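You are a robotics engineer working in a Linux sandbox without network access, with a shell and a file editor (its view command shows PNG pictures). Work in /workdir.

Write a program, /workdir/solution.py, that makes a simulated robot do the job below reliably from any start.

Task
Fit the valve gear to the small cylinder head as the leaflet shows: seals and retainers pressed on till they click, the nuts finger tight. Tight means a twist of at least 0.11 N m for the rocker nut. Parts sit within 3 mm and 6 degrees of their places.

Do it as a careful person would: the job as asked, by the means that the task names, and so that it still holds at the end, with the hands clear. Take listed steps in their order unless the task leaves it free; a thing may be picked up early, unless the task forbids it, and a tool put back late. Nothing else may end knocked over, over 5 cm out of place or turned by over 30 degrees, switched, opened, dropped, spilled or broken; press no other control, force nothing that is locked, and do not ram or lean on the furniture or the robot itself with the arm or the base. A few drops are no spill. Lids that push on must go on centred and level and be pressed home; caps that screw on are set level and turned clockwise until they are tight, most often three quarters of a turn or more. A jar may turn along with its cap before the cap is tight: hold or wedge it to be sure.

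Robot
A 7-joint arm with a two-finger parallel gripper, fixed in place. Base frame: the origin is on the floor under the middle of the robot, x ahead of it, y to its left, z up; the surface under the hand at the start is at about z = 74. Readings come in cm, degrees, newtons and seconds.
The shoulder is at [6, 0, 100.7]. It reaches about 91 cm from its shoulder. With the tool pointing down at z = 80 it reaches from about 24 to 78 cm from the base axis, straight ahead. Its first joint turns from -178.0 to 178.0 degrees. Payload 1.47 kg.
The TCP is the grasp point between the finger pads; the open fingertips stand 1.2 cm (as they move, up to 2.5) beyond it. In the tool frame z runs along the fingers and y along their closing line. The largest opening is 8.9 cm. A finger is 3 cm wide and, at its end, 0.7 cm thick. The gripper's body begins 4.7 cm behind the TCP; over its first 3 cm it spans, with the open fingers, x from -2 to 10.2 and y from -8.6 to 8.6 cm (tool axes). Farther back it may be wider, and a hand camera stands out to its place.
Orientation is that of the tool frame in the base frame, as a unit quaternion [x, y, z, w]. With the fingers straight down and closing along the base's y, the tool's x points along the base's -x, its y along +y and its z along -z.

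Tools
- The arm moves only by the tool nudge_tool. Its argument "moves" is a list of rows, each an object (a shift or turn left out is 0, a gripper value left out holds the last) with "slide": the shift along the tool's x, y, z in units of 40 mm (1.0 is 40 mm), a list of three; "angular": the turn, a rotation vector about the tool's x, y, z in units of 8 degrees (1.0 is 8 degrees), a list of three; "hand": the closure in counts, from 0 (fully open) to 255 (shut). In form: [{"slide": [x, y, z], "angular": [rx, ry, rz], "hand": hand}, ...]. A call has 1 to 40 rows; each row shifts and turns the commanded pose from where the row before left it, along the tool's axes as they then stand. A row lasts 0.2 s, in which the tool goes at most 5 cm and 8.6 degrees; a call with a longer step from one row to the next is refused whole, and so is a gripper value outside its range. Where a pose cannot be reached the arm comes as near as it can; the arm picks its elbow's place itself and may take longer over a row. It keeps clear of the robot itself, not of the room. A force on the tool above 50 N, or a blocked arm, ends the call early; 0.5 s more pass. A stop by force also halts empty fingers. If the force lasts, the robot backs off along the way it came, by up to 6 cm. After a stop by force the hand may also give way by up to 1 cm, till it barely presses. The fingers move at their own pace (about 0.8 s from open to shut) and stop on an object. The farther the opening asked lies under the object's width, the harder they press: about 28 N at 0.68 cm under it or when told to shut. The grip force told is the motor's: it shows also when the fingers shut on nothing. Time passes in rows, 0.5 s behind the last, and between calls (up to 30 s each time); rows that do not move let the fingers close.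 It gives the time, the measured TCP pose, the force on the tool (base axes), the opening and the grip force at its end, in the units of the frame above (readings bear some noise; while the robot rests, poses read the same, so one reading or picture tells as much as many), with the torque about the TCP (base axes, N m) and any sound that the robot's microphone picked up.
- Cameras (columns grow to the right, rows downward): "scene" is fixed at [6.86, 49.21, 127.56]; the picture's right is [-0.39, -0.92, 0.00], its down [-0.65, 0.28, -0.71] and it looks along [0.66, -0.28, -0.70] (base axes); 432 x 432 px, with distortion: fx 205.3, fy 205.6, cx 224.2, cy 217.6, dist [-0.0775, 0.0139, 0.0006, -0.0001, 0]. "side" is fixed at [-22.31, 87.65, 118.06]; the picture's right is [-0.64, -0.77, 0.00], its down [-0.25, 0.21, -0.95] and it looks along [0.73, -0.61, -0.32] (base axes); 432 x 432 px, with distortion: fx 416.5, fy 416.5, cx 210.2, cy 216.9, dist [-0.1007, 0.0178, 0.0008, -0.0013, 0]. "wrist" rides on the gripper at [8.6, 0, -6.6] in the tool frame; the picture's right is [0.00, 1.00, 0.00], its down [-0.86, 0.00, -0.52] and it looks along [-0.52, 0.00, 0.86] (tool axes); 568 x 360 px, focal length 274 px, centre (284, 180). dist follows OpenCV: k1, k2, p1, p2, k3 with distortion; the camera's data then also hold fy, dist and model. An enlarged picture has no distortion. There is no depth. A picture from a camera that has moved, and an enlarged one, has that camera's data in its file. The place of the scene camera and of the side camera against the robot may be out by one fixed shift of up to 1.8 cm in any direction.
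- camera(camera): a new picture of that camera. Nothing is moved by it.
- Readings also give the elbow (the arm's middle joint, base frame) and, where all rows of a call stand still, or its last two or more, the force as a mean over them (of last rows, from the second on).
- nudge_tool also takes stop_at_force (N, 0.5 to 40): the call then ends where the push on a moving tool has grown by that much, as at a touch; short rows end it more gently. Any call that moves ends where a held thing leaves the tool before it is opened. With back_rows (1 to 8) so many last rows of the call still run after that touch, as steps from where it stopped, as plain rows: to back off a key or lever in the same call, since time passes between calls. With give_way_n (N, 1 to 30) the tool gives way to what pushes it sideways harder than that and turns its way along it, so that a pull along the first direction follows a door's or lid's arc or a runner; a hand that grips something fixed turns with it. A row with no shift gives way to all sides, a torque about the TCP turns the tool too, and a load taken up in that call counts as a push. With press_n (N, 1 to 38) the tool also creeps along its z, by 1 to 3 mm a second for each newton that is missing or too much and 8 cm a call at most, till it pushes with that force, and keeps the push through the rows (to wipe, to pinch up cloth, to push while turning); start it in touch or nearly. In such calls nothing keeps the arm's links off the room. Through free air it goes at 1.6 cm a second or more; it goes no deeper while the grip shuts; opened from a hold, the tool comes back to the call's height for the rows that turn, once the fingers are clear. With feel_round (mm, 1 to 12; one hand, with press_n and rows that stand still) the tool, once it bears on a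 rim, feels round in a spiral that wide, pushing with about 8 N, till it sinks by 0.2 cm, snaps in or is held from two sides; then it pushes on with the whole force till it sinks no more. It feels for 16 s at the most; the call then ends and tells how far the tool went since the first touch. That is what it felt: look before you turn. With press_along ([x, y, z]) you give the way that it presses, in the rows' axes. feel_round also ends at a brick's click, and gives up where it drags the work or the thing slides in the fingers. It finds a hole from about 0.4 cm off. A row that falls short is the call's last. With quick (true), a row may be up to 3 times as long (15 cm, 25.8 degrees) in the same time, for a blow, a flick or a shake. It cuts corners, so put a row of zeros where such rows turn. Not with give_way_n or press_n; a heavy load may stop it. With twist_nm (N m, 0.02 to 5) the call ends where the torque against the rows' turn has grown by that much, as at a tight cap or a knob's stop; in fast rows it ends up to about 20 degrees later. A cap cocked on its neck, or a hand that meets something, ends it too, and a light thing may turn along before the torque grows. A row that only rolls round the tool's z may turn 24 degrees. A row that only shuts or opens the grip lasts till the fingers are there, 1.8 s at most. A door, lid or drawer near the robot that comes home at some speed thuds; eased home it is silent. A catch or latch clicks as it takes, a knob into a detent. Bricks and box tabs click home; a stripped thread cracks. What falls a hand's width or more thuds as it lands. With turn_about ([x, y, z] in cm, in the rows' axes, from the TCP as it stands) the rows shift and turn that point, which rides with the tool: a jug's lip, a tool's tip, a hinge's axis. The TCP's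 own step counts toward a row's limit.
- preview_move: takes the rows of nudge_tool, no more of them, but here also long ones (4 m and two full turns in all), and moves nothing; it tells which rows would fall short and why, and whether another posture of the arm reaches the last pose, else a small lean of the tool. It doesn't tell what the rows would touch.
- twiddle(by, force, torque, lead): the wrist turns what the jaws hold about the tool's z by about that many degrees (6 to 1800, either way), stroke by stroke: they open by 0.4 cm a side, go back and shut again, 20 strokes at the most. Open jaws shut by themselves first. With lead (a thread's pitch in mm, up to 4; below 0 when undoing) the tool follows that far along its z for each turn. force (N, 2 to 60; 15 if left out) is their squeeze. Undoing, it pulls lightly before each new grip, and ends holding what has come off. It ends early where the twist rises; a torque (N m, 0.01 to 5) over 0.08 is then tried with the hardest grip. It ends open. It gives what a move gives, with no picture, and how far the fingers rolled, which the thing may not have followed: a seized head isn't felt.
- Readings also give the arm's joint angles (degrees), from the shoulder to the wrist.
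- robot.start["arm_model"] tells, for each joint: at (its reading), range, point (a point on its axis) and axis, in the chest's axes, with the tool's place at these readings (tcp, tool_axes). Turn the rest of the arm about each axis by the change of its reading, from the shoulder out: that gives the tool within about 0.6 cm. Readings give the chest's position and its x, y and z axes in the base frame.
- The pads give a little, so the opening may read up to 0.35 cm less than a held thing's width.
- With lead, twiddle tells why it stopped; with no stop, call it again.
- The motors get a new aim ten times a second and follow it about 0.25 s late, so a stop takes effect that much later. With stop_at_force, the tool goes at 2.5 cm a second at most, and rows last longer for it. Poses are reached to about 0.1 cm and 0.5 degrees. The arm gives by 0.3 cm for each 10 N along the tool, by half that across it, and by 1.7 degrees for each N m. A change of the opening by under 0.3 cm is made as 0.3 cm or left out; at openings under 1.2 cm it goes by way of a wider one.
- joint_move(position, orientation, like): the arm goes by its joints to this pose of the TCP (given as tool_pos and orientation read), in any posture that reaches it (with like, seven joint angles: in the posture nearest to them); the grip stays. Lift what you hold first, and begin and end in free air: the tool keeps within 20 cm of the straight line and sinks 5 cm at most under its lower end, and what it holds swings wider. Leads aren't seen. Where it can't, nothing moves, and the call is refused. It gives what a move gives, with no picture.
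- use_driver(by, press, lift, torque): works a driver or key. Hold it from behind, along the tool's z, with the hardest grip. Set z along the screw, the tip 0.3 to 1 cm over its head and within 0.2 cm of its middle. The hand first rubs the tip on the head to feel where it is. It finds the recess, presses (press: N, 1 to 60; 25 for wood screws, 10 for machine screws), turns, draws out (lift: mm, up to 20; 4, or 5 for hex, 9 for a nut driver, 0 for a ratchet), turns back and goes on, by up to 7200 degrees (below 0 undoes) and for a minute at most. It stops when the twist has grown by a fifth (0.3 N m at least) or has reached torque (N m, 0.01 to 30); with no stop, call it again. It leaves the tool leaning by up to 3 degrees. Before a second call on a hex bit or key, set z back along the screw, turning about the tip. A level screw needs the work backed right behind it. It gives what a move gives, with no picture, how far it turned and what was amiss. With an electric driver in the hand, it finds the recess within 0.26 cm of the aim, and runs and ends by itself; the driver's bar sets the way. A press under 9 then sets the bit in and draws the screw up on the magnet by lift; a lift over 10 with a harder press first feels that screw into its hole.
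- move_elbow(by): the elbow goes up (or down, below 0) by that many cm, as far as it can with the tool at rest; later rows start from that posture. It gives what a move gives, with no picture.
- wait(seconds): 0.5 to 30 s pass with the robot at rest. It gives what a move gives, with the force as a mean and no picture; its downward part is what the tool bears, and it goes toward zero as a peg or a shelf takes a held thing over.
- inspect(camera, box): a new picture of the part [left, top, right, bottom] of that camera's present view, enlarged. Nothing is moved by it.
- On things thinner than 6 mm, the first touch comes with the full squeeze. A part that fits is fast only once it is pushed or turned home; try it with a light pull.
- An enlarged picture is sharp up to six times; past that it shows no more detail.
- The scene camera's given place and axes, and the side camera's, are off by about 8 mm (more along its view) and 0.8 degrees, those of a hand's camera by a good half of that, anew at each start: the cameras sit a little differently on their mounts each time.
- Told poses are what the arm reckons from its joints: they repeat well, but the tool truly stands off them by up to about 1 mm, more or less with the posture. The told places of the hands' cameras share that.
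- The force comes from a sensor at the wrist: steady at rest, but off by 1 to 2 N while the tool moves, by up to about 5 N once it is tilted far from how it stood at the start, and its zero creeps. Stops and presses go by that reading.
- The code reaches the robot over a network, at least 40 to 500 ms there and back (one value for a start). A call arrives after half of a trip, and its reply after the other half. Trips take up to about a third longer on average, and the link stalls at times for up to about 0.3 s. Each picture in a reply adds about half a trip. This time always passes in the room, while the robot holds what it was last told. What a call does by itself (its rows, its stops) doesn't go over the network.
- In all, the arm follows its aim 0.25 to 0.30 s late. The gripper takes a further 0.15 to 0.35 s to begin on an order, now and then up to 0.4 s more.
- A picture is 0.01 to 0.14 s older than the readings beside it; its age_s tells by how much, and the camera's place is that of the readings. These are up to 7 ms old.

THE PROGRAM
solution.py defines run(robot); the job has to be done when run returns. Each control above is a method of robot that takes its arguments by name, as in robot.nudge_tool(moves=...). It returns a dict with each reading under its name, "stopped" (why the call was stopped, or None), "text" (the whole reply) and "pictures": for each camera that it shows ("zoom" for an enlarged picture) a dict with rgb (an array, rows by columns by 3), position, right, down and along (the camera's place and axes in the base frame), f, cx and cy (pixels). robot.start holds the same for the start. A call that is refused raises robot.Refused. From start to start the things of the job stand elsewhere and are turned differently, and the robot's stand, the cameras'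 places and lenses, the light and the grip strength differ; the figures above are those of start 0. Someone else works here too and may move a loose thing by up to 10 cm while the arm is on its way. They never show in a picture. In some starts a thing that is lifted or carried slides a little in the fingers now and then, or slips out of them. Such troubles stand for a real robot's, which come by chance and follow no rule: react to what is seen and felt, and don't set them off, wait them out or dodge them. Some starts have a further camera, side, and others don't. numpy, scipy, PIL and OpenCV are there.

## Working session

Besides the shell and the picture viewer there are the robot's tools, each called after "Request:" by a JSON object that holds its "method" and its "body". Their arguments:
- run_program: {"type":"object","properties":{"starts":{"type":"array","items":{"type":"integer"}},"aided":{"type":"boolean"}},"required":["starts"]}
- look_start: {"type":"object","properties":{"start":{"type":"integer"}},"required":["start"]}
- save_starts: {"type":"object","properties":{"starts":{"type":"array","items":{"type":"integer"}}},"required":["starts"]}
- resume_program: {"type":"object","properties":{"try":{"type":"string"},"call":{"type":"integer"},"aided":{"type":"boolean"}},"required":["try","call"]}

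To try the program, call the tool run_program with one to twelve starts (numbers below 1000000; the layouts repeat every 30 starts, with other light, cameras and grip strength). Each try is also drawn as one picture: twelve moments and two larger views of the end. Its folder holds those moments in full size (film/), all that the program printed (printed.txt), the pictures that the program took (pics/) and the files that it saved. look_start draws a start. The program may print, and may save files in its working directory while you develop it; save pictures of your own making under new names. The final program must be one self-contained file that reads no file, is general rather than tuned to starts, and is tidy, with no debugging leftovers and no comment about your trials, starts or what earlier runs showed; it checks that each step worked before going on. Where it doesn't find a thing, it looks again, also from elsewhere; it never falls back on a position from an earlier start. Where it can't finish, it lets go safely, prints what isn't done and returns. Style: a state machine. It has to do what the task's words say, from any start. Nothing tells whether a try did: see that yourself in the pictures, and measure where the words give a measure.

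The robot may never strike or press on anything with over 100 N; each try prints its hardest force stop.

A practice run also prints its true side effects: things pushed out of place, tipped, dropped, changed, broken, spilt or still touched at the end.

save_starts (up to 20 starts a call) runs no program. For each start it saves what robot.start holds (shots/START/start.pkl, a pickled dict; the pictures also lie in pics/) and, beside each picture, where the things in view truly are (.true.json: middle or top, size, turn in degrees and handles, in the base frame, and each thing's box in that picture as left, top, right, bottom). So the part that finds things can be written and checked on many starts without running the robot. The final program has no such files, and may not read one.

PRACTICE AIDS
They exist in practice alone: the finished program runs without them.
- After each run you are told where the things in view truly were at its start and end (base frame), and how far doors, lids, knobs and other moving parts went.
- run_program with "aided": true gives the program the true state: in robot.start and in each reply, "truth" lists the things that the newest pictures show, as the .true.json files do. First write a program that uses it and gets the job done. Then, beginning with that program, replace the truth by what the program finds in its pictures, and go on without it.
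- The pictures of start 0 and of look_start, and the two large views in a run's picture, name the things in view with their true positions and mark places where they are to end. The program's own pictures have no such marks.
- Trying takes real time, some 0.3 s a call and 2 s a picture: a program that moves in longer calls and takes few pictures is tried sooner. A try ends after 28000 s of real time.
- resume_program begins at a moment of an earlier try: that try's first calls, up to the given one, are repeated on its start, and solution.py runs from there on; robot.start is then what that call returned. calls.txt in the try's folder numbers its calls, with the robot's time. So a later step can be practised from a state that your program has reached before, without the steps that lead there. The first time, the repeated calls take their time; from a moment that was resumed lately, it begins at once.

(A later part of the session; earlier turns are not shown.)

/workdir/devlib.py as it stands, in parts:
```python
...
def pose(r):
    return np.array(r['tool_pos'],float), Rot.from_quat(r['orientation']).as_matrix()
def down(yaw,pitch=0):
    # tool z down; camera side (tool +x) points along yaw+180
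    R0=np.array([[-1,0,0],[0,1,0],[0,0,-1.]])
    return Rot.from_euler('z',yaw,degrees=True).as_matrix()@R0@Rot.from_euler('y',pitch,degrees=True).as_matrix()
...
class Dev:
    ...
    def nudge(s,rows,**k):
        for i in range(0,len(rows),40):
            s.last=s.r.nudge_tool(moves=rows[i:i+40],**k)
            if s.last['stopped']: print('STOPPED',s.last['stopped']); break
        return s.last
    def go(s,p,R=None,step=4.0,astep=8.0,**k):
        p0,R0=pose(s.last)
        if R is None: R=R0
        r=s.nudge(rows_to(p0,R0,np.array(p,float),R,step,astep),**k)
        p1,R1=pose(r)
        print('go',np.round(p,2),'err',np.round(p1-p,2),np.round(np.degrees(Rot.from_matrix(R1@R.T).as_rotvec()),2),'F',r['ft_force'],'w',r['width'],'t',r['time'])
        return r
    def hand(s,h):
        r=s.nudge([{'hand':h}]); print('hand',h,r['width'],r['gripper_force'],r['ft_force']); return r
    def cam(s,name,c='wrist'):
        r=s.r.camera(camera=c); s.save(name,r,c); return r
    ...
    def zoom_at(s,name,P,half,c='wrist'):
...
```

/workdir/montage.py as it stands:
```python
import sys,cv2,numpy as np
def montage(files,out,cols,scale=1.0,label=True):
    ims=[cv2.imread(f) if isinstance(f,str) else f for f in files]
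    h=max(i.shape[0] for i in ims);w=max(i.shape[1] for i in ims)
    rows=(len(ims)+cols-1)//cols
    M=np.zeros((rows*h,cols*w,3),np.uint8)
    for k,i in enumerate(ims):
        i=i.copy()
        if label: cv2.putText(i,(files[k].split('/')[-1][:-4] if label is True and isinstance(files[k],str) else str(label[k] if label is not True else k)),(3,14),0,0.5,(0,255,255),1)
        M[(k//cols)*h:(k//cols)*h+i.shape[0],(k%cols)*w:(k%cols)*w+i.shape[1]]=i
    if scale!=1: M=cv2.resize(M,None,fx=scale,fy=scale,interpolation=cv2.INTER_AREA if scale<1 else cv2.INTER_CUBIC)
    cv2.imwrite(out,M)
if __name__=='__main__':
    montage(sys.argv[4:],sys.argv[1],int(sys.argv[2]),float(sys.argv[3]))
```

View /workdir/v/w1.png

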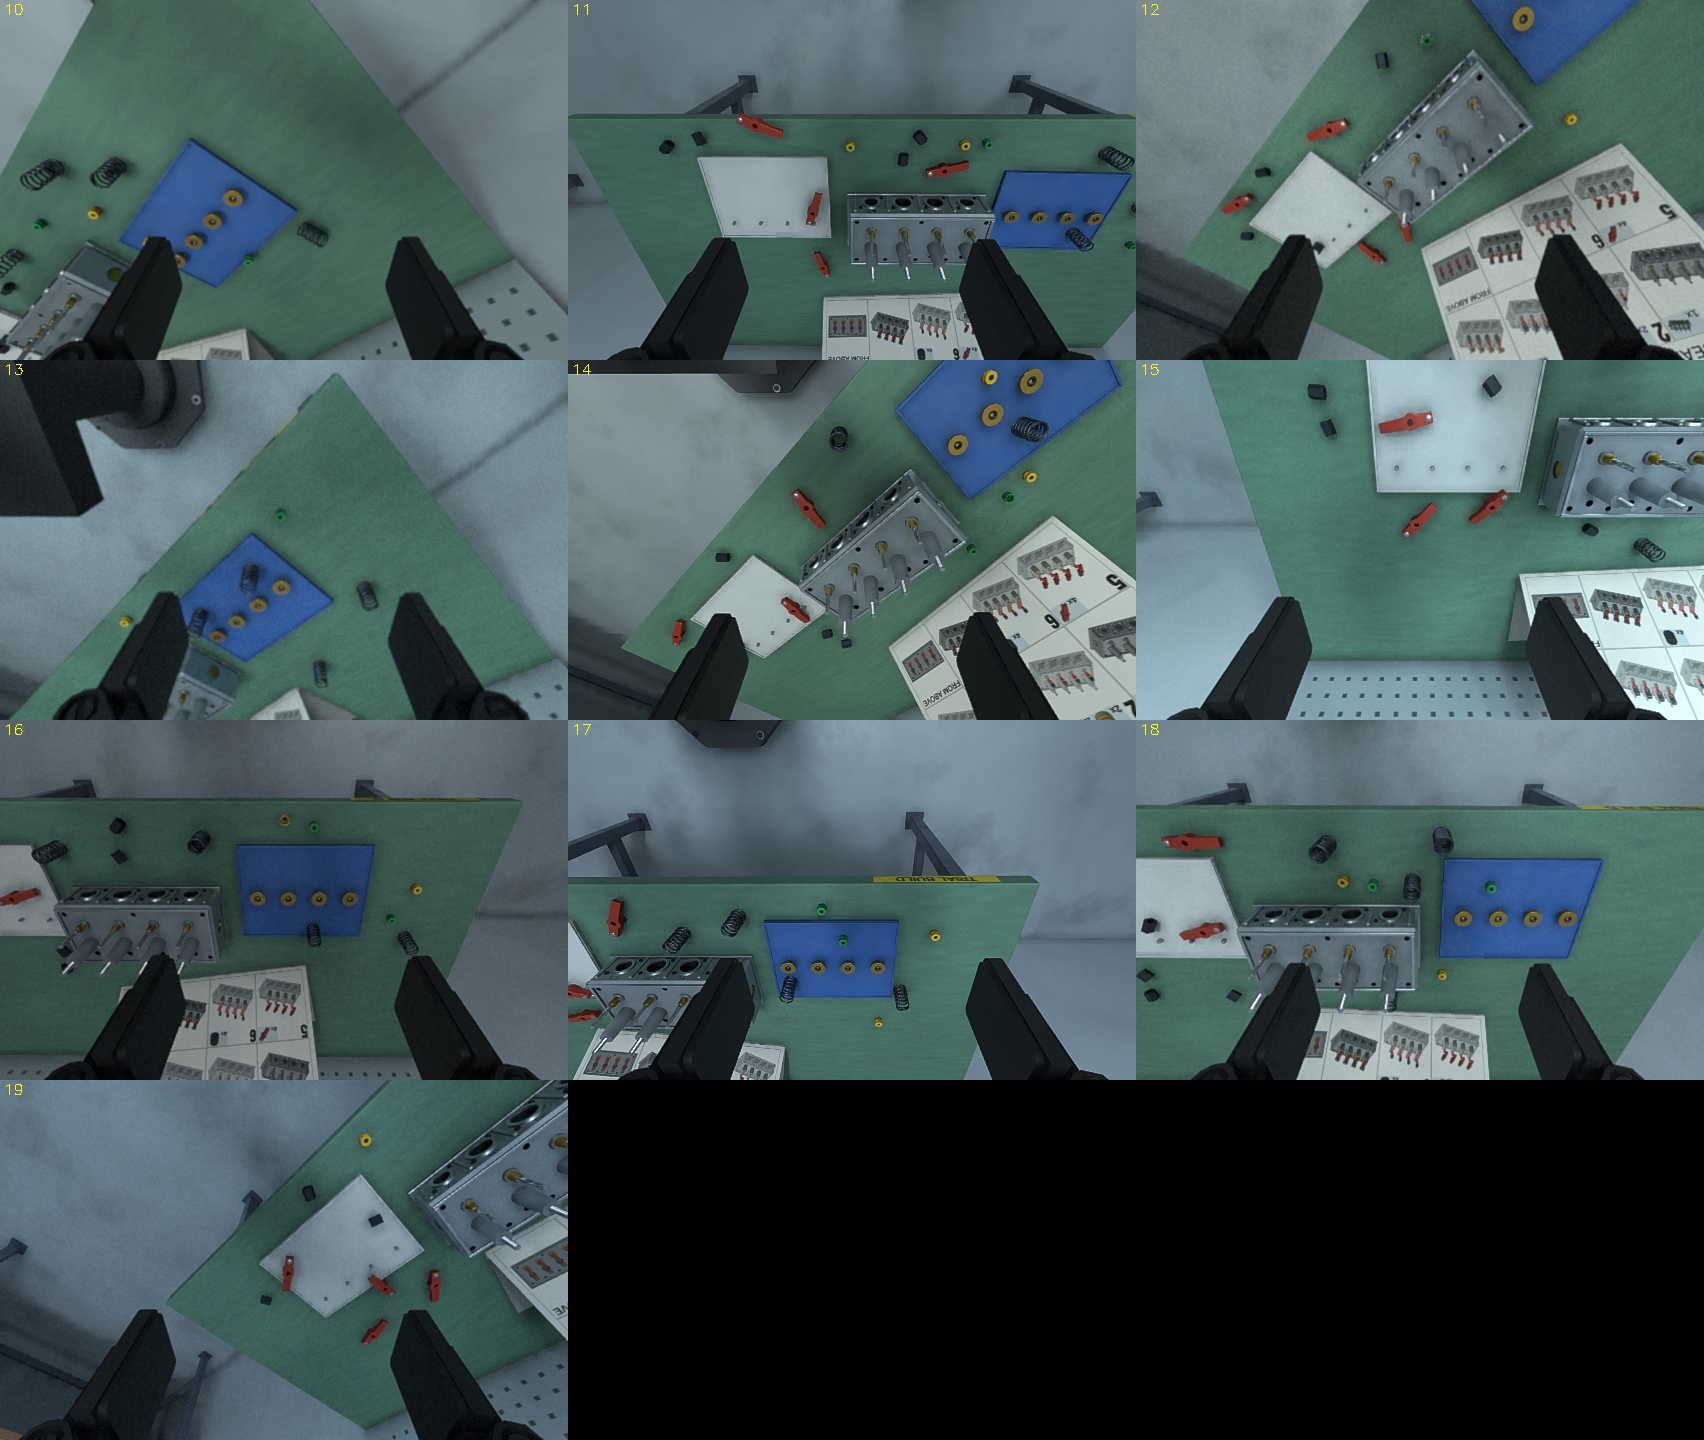

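View /workdir/v/w2.png

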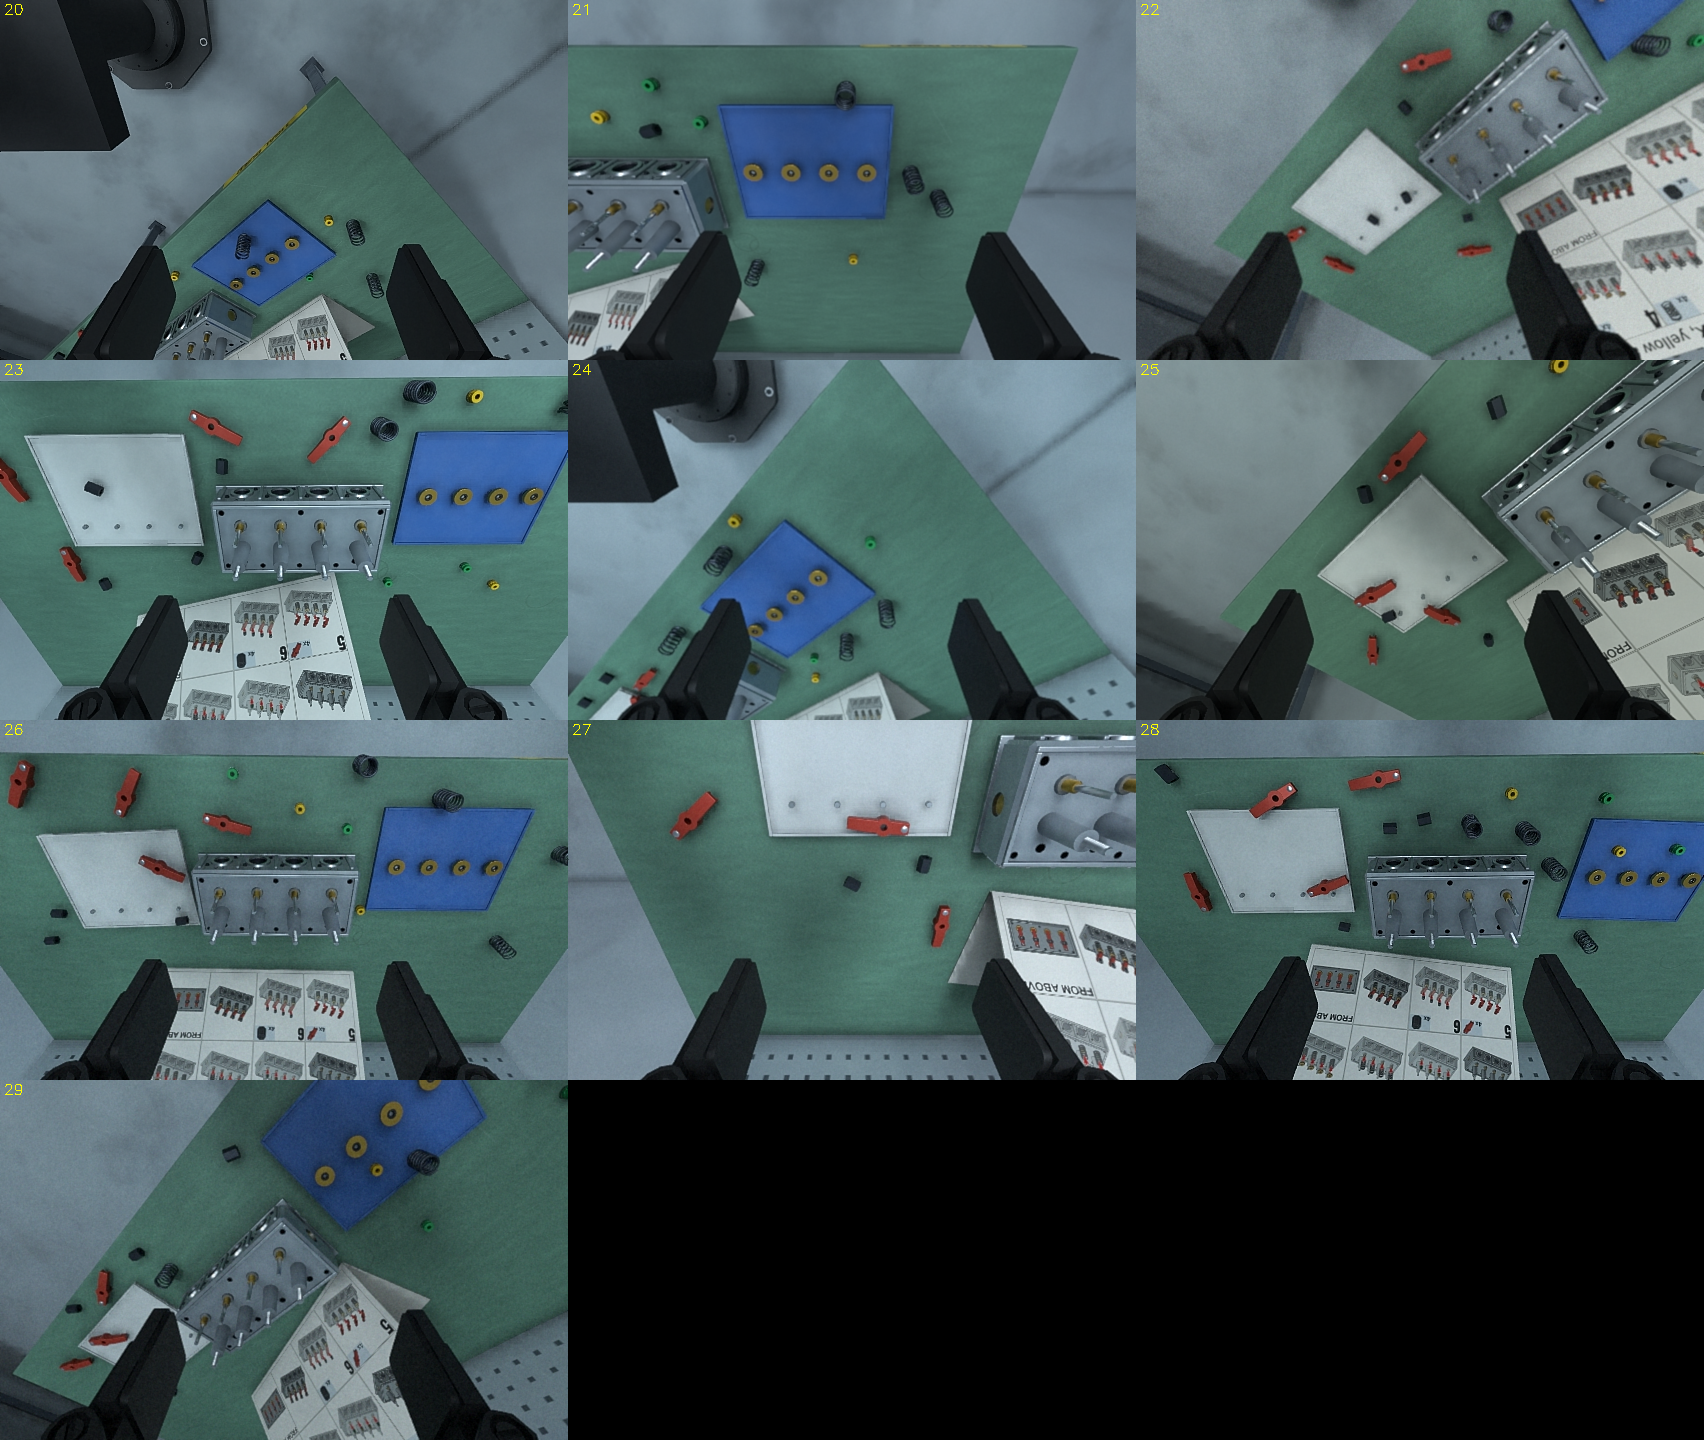

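```bash
cd /workdir; cat > exp.py <<'E'
def run(robot):
    d=Dev(robot)
    t0=time.time()
    C=robot.start['pictures']['side']['position']
    P=np.array([36,30,108.])
    v=P-C; v/=np.linalg.norm(v)
    z=np.array([0,0,-1.]); z-=v*(z@v); z/=np.linalg.norm(z)
    # view along +x of tool (camera at far side)
    x=v; y=np.cross(z,x); R1=np.c_[x,y,z]
    y=v; x=np.cross(y,z); R2=np.c_[x,y,z]
    x=-v; y=np.cross(z,x); R3=np.c_[x,y,z]
    d.go(P,R3)
    for h in (0,128,190,255):
        d.hand(h); d.zoom_at(f'f{h}',P-z*5,12,'side')
    d.zoom_at('fall',P-z*14,22,'side')
    d.cam('w255')
    d.go(P,R2)
    d.zoom_at('s255',P-z*5,13,'side')
    d.zoom_at('sall',P-z*14,22,'side')
    d.hand(0)
    d.zoom_at('s0',P-z*5,13,'side')
    for h in (20,40,60,80,100,120,140,160,180,200,210,220,230,240,250,255): d.hand(h)
    print(robot.preview_move(moves=[{'slide':[0,0,-20]}])['text'])
    print(robot.preview_move(moves=[{'slide':[0,0,1]},{'angular':[0,0,30]}]))
    print('real',time.time()-t0)
E
cat devlib.py exp.py > solution.py
```

```text
(no output)
```

Request:
{"method": "run_program", "body": {"starts": [0]}}

```text
start 0: the program ran to its end; ended at 44 s after 34 calls; force stops 0; side effects: none; picture: runs/006_start0/film.png
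truly, at the start (base frame, cm): checking spring middle [45.9, 65.3, 76.2], turned 179.0 degrees; rocker arm middle [40.7, -17.3, 75.6], turned -63.0 degrees; checking spring middle [59.3, 45.5, 76.2], turned 45.0 degrees; rocker arm middle [59.6, -6.0, 74.8], turned 48.0 degrees; checking spring middle [34.4, 30.5, 76.2], turned 127.0 degrees; rocker arm middle [37.5, 11.8, 74.8], turned -8.0 degrees; checking spring middle [40.4, 31.5, 76.2], turned 177.0 degrees; rocker arm middle [37.9, -8.7, 75.6], turned 17.0 degrees; stem seal middle [31.7, 51.6, 74.7], turned -170.0 degrees; spring retainer middle [45.0, 56.1, 75.8], turned -90.0 degrees; rocker nut middle [47.1, -24.1, 74.8], turned -164.0 degrees; stem seal middle [60.6, 60.9, 74.7], turned -39.0 degrees; spring retainer middle [45.0, 50.7, 75.8], turned -90.0 degrees; rocker nut middle [67.9, -19.4, 74.8], turned 107.0 degrees; stem seal middle [62.4, 35.9, 74.7], turned 154.0 degrees; spring retainer middle [45.0, 45.3, 75.8], turned -90.0 degrees
truly, at the end (base frame, cm): checking spring middle [45.9, 65.3, 76.2], turned 179.0 degrees; rocker arm middle [40.7, -17.3, 75.6], turned -63.0 degrees; checking spring middle [59.3, 45.5, 76.2], turned 45.0 degrees; rocker arm middle [59.6, -6.0, 74.8], turned 48.0 degrees; checking spring middle [34.4, 30.5, 76.2], turned 127.0 degrees; rocker arm middle [37.5, 11.8, 74.8], turned -8.0 degrees; checking spring middle [40.4, 31.5, 76.2], turned 177.0 degrees; rocker arm middle [37.9, -8.7, 75.6], turned 17.0 degrees; stem seal middle [31.7, 51.6, 74.7], turned -170.0 degrees; spring retainer middle [45.0, 56.1, 75.8], turned -90.0 degrees; rocker nut middle [47.1, -24.1, 74.8], turned -164.0 degrees; stem seal middle [60.6, 60.9, 74.7], turned -39.0 degrees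; spring retainer middle [45.0, 50.7, 75.8], turned -90.0 degrees; rocker nut middle [67.9, -19.4, 74.8], turned 107.0 degrees; stem seal middle [62.4, 35.9, 74.7], turned 154.0 degrees; spring retainer middle [45.0, 45.3, 75.8], turned -90.0 degrees
go [ 36.  30. 108.] err [ 0.06 -0.06 -0.04] [-0.34 -0.16 -0.07] F [-0.1, 0.0, -0.3] w 8.88 t 1.9
hand 0 8.88 0.0 [-0.2, 0.1, -0.3]
hand 128 4.4 0.0 [-0.2, 0.1, -0.3]
hand 190 2.2 0.1 [-0.2, 0.2, -0.3]
hand 255 0.0 21.4 [-0.2, 0.0, -0.3]
go [ 36.  30. 108.] err [ 0.01 -0.05 -0.01] [ 0.04  0.1  -0.31] F [-0.1, 0.0, -0.3] w 0.0 t 14.2
hand 0 8.88 0.1 [0.0, 0.1, -0.4]
hand 20 8.2 0.0 [-0.1, 0.2, -0.5]
hand 40 7.48 0.1 [-0.1, 0.2, -0.4]
hand 60 6.8 0.0 [-0.1, 0.2, -0.4]
hand 80 6.08 0.0 [-0.1, 0.2, -0.4]
hand 100 5.4 0.0 [-0.1, 0.2, -0.4]
hand 120 4.68 0.2 [-0.1, 0.2, -0.4]
hand 140 4.0 0.0 [-0.2, 0.1, -0.4]
hand 160 3.28 0.0 [-0.1, 0.2, -0.5]
hand 180 2.6 0.0 [-0.2, 0.2, -0.4]
hand 200 1.88 0.0 [0.0, 0.2, -0.4]
hand 210 1.6 0.1 [-0.1, 0.2, -0.5]
hand 220 1.2 0.1 [0.0, 0.3, -0.3]
hand 230 0.8 0.2 [-0.2, 0.3, -0.4]
hand 240 0.6 0.1 [-0.1, 0.2, -0.4]
hand 250 0.2 0.1 [-0.1, 0.2, -0.4]
hand 255 0.0 22.7 [-0.2, 0.2, -0.3]
would fall short: row 1 (row 1: the arm is stretched; short by 57.1 cm and 0.0 degrees; no clear posture reaches the last pose from here)
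{'stopped': None, 'text': "would fall short: row 2 (row 2: the arm would meet the robot's body; short by 0.0 cm and 36.0 degrees; another posture of the arm reaches the last pose)", 'would fall short': "row 2 (row 2: the arm would meet the robot's body; short by 0.0 cm and 36.0 degrees; another posture of the arm reaches the last pose)", 'pictures': {}}
real 30.477569103240967
```

```bash
cd /workdir; cat > grid.py <<'E'
import pickle,cv2,numpy as np,sys
from montage import montage
def grid(f,ax,off=(0,0),S=2,ext=(-14,14,-30,5)):
    d=pickle.load(open(f+'.pkl','rb')); p,R=d['tool']
    im=cv2.resize(d['rgb'][...,::-1],None,fx=S,fy=S,interpolation=cv2.INTER_CUBIC)
    im=(255*(im/255.)**0.6).astype(np.uint8)
    def pr(a,z):
        v=np.zeros(3); v[ax]=a+off[0]; v[2]=z+off[1]
        q=p+R@v-d['position']; zz=q@d['along']
        return (int(S*(d['cx']+d['f']*(q@d['right'])/zz)),int(S*(d['cy']+d['f']*(q@d['down'])/zz)))
    o=im.copy()
    for a in range(ext[0],ext[1]+1,2):
        cv2.line(o,pr(a,ext[2]),pr(a,ext[3]),(0,0,255) if a==0 else (0,255,255),1); cv2.putText(im,str(a),pr(a,4),0,0.4,(0,0,255),1)
    for z in range(ext[2],ext[3]+1,2):
        cv2.line(o,pr(ext[0],z),pr(ext[1],z),(0,0,255) if z==0 else (0,255,255),1); cv2.putText(im,str(z),pr(10,z),0,0.4,(0,0,255),1)
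    return cv2.addWeighted(o,0.35,im,0.65,0)
if __name__=='__main__':
    R='runs/006_start0/'
    montage([grid(R+n,1) for n in ('f0','f190')]+[grid(R+n,0) for n in ('s0','s255')],'v/a.png',2)
E
python3 grid.py
```

```text
(no output)
```

View /workdir/v/a.png

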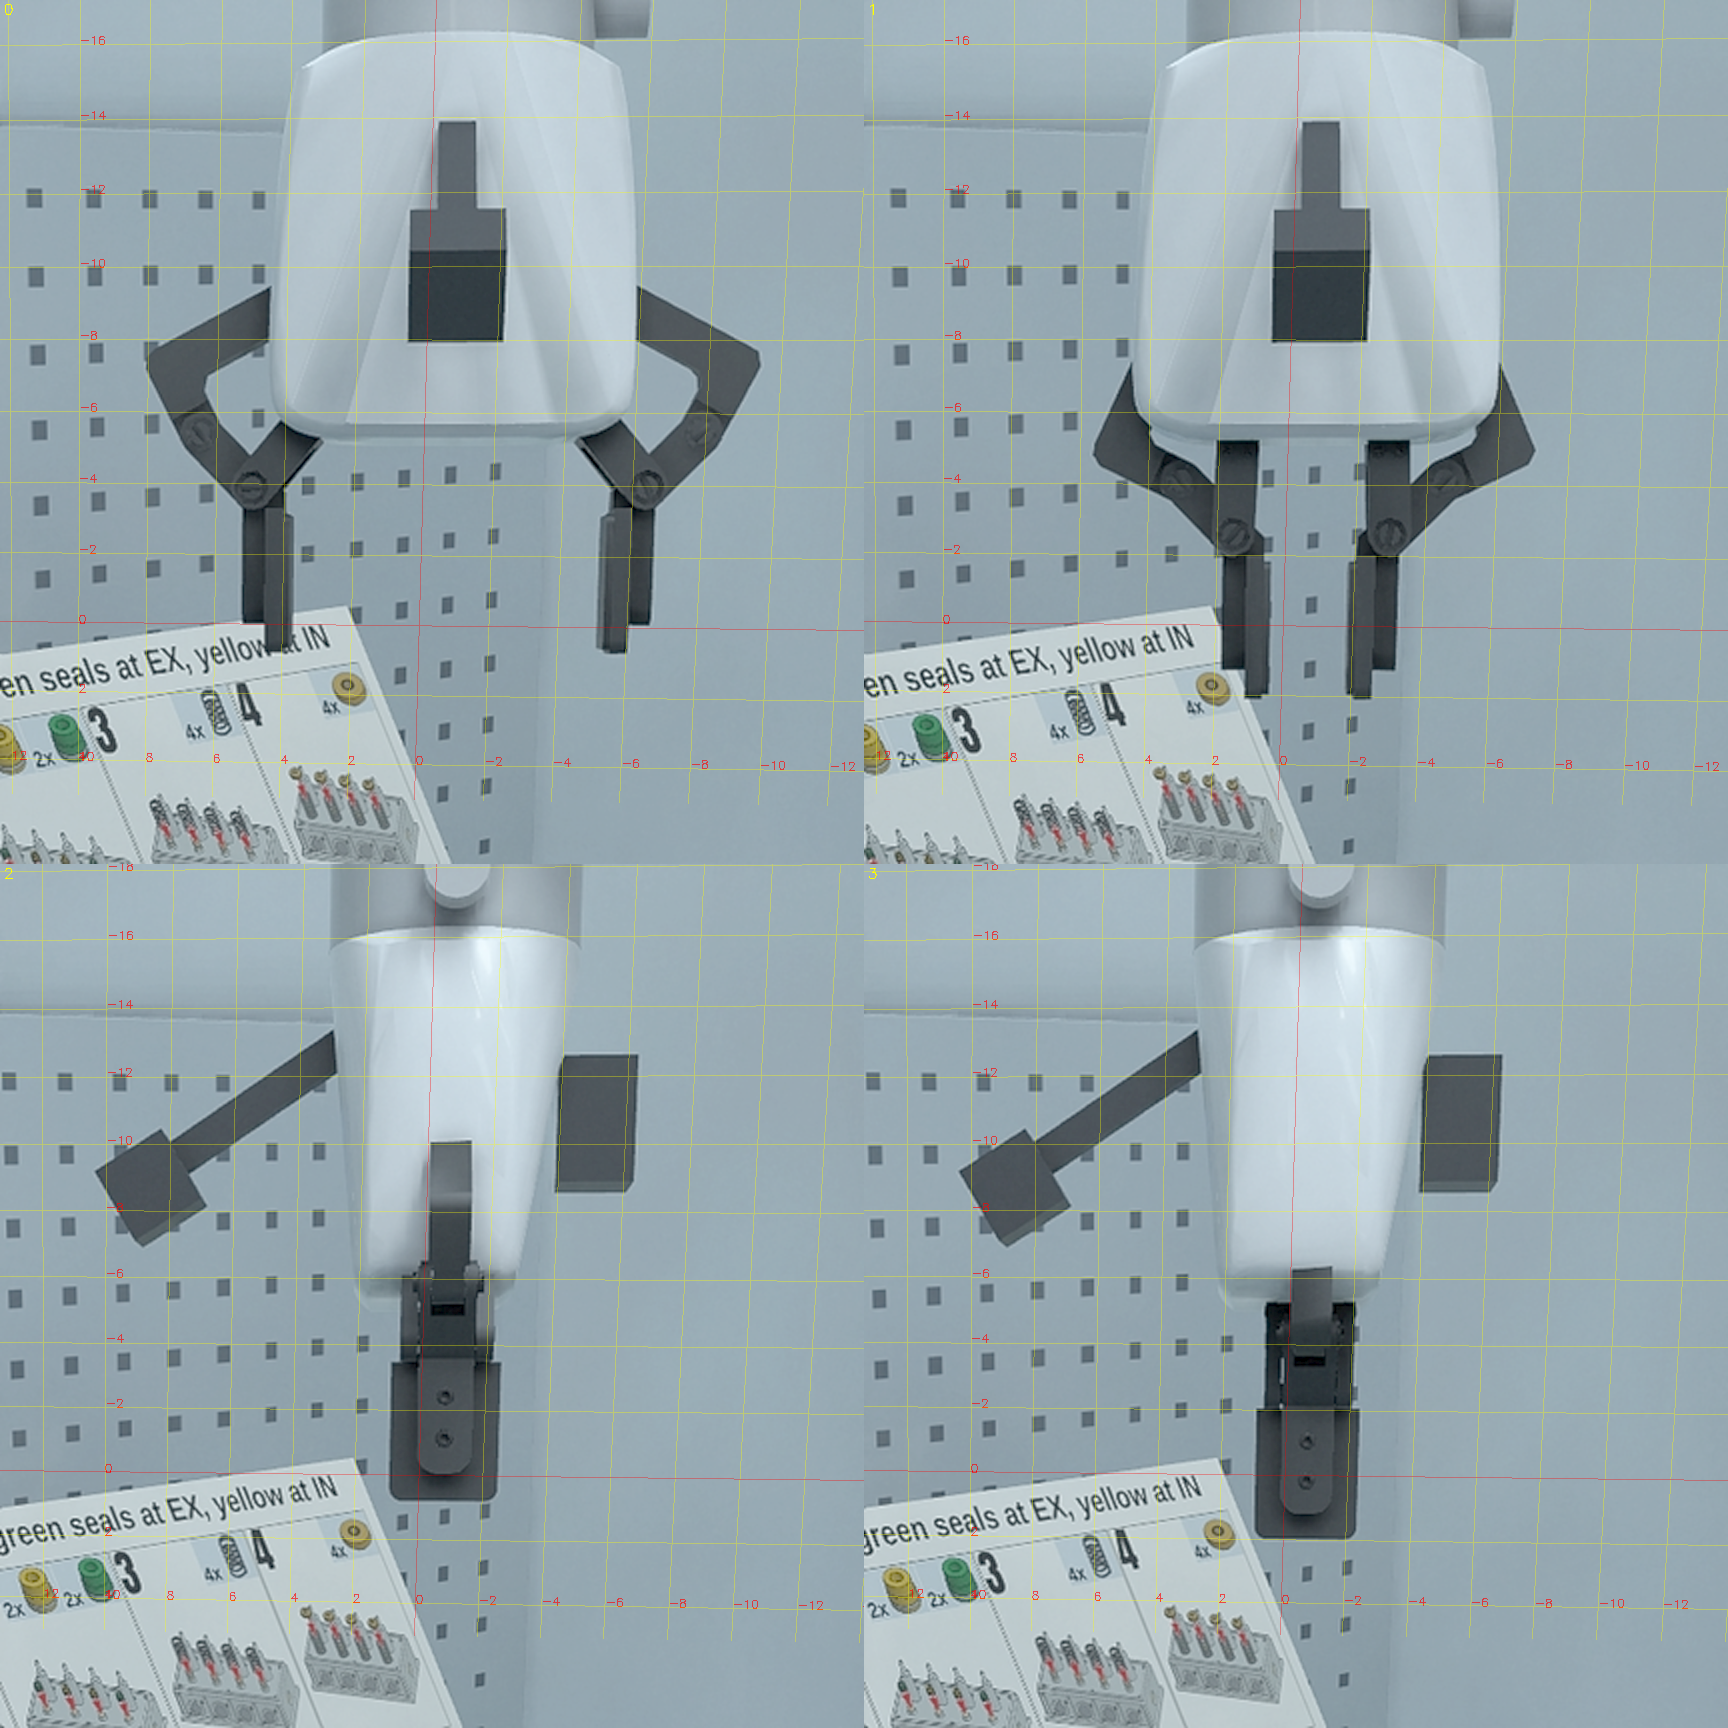

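```bash
cd /workdir
cat > exp.py <<'E'
def run(robot):
    d=Dev(robot)
    t0=time.time()
    H=np.array([48.,19.5,81])
    def fine(p,R):
        for i in range(3): d.go(p,R)
    for i,(yaw,pitch,dist) in enumerate([(0,0,28),(90,0,28),(-90,0,28),(0,31,28),(45,15,22),(-45,15,22),(0,-30,28),(140,0,28)]):
        R=down(yaw,pitch)
        al=R@np.array([-.5182,0,.8553]); o=H-al*dist; p=o-R@np.array([8.57,0,-6.71])
        p[2]=max(p[2],95)
        try:
            r=robot.joint_move(position=list(p),orientation=list(Rot.from_matrix(R).as_quat()),like=[20,-20,0,80,0,90,20-yaw-180 if 20-yaw-180>-175 else 20-yaw+180])
            d.last=r; p1,R1=pose(r)
            print('jm',np.round(p1-p,2),np.round(np.degrees(Rot.from_matrix(R1@R.T).as_rotvec()),2),r['joint angles'],r['time'],round(time.time()-t0,1))
        except robot.Refused as e:
            print('refused',e); continue
        if i<3: fine(p,R)
        d.zoom_at(f'h{i}',H,9.5)
        if i in(0,6,4):
            d.zoom_at(f'hv{i}',H+[0,2.7,3],5.5)
    print(r['text'])
    p,R=pose(d.last)
    for s in (0.02,0.02,0.02,0.02,0.05,0.05,-0.05,-0.05,-0.05,0,0):
        r=d.nudge([{'slide':[s/4,0,0]}]); print(s,np.round(R.T@(pose(r)[0]-p),2))
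    print('real',time.time()-t0)
E
cat devlib.py exp.py > solution.py
```

```text
(no output)
```

Request:
{"method": "run_program", "body": {"starts": [0]}}

```text
start 0: the program ran to its end; ended at 63 s after 39 calls; force stops 0; side effects: none; picture: runs/007_start0/film.png
truly, at the start (base frame, cm): checking spring middle [45.9, 65.3, 76.2], turned 179.0 degrees; rocker arm middle [40.7, -17.3, 75.6], turned -63.0 degrees; checking spring middle [59.3, 45.5, 76.2], turned 45.0 degrees; rocker arm middle [59.6, -6.0, 74.8], turned 48.0 degrees; checking spring middle [34.4, 30.5, 76.2], turned 127.0 degrees; rocker arm middle [37.5, 11.8, 74.8], turned -8.0 degrees; checking spring middle [40.4, 31.5, 76.2], turned 177.0 degrees; rocker arm middle [37.9, -8.7, 75.6], turned 17.0 degrees; stem seal middle [31.7, 51.6, 74.7], turned -170.0 degrees; spring retainer middle [45.0, 56.1, 75.8], turned -90.0 degrees; rocker nut middle [47.1, -24.1, 74.8], turned -164.0 degrees; stem seal middle [60.6, 60.9, 74.7], turned -39.0 degrees; spring retainer middle [45.0, 50.7, 75.8], turned -90.0 degrees; rocker nut middle [67.9, -19.4, 74.8], turned 107.0 degrees; stem seal middle [62.4, 35.9, 74.7], turned 154.0 degrees; spring retainer middle [45.0, 45.3, 75.8], turned -90.0 degrees
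truly, at the end (base frame, cm): checking spring middle [45.9, 65.3, 76.2], turned 179.0 degrees; rocker arm middle [40.7, -17.3, 75.6], turned -63.0 degrees; checking spring middle [59.3, 45.5, 76.2], turned 45.0 degrees; rocker arm middle [59.6, -6.0, 74.8], turned 48.0 degrees; checking spring middle [34.4, 30.5, 76.2], turned 127.0 degrees; rocker arm middle [37.5, 11.8, 74.8], turned -8.0 degrees; checking spring middle [40.4, 31.5, 76.2], turned 177.0 degrees; rocker arm middle [37.9, -8.7, 75.6], turned 17.0 degrees; stem seal middle [31.7, 51.6, 74.7], turned -170.0 degrees; spring retainer middle [45.0, 56.1, 75.8], turned -90.0 degrees; rocker nut middle [47.1, -24.1, 74.8], turned -164.0 degrees; stem seal middle [60.6, 60.9, 74.7], turned -39.0 degrees; spring retainer middle [45.0, 50.7, 75.8], turned -90.0 degrees; rocker nut middle [67.9, -19.4, 74.8], turned 107.0 degrees; stem seal middle [62.4, 35.9, 74.7], turned 154.0 degrees; spring retainer middle [45.0, 45.3, 75.8], turned -90.0 degrees
jm [-0.    0.01 -0.12] [0.   0.34 0.  ] [64.0, -14.1, -32.9, 126.8, -8.1, 65.5, -144.8] 1.3 0.7
go [42.06 19.5  98.24] err [-0.   -0.01  0.09] [ 0.   -0.46  0.  ] F [0.0, 0.1, -0.1] w 8.88 t 2.4
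go [42.06 19.5  98.24] err [0.02 0.   0.11] [0.23 0.11 0.  ] F [-0.1, 0.2, 0.1] w 8.88 t 3.5
go [42.06 19.5  98.24] err [ 0.01  0.03 -0.09] [-0.34  0.34  0.  ] F [-0.3, 0.1, 0.0] w 8.88 t 4.6
jm [-0.03  0.02  0.07] [-0.08 -0.08  0.  ] [19.5, -5.9, -1.5, 120.9, -0.2, 65.1, 108.1] 11.7 7.0
go [48.   13.56 98.24] err [ 0.06 -0.05 -0.04] [-0.08 -0.08  0.08] F [0.2, 0.1, -0.1] w 8.88 t 12.8
go [48.   13.56 98.24] err [-0.03  0.02 -0.05] [-0.08 -0.08  0.08] F [0.2, 0.1, -0.1] w 8.88 t 13.9
go [48.   13.56 98.24] err [0.01 0.01 0.06] [-0.08 -0.08  0.08] F [0.1, 0.1, -0.1] w 8.88 t 14.9
jm [ 0.03  0.05 -0.03] [-0.08  0.08  0.16] [26.0, 3.8, 5.4, 110.0, -0.4, 66.5, -58.7] 19.7 12.0
go [48.   25.44 98.24] err [ 0.01 -0.06 -0.02] [-0.08  0.08  0.16] F [0.0, 0.3, -0.1] w 8.88 t 20.8
go [48.   25.44 98.24] err [-0.03 -0.06  0.1 ] [ 0.4  -0.08 -0.4 ] F [-0.2, 0.0, -0.1] w 8.88 t 21.9
go [48.   25.44 98.24] err [0.02 0.08 0.  ] [-0.08  0.08  0.08] F [-0.1, 0.0, -0.1] w 8.88 t 23.0
jm [ 0.   -0.01 -0.03] [ 0.11 -0.04 -0.03] [6.9, 32.6, 16.7, 69.7, 3.1, 107.4, -156.4] 26.4 17.0
jm [-0.    0.02  0.  ] [ 0.06  0.08 -0.16] [45.4, 12.4, -19.9, 103.5, -0.7, 78.9, 160.7] 34.2 22.4
jm [-0.02  0.05  0.03] [-0.12 -0.02  0.05] [20.1, 5.0, -1.8, 113.4, 14.3, 69.2, -122.9] 41.9 28.4
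jm [ 0.02 -0.01  0.02] [ 0.19 -0.02  0.17] [51.7, -40.4, -7.8, 161.7, -39.3, 42.8, -109.6] 44.5 31.2
jm [ 0.08 -0.01  0.02] [0.04 0.11 0.12] [22.1, 3.7, -3.7, 109.9, 0.4, 66.5, 58.2] 49.9 35.1
time: 49.9
tool_pos: [52.63, 15.67, 98.26]
orientation: [0.94, -0.341, -0.001, 0.0]
ft_force: [-0.1, 0.3, -0.2]
wrist_torque: [-0.05, -0.01, 0.0]
width: 8.88
gripper_force: 0.1
joint angles: [22.1, 3.7, -3.7, 109.9, 0.4, 66.5, 58.2]
elbow: [12.71, 2.39, 129.6]
chest position: [-0.01, 0.01, 100.7]
chest axes: [[1.0, 0.0, 0.0], [0.0, 1.0, 0.0], [0.0, 0.0, 1.0]]
0.02 [-0.04  0.02  0.01]
0.02 [-0.04  0.02  0.01]
0.02 [-0.04  0.02  0.01]
0.02 [-0.04  0.02  0.01]
0.05 [0.04 0.05 0.01]
0.05 [ 0.05  0.06 -0.  ]
-0.05 [ 0.04  0.05 -0.  ]
-0.05 [ 0.05  0.06 -0.  ]
-0.05 [-0.05  0.08 -0.01]
0 [-0.05  0.08 -0.01]
0 [-0.05  0.08 -0.01]
real 44.11720871925354
```

```bash
cd /workdir; R=runs/007_start0; python3 montage.py v/a.png 3 1 $R/h{0,1,2,3,4,5,6,7}.png $R/hv{0,4,6}.png
```

```text
(no output)
```

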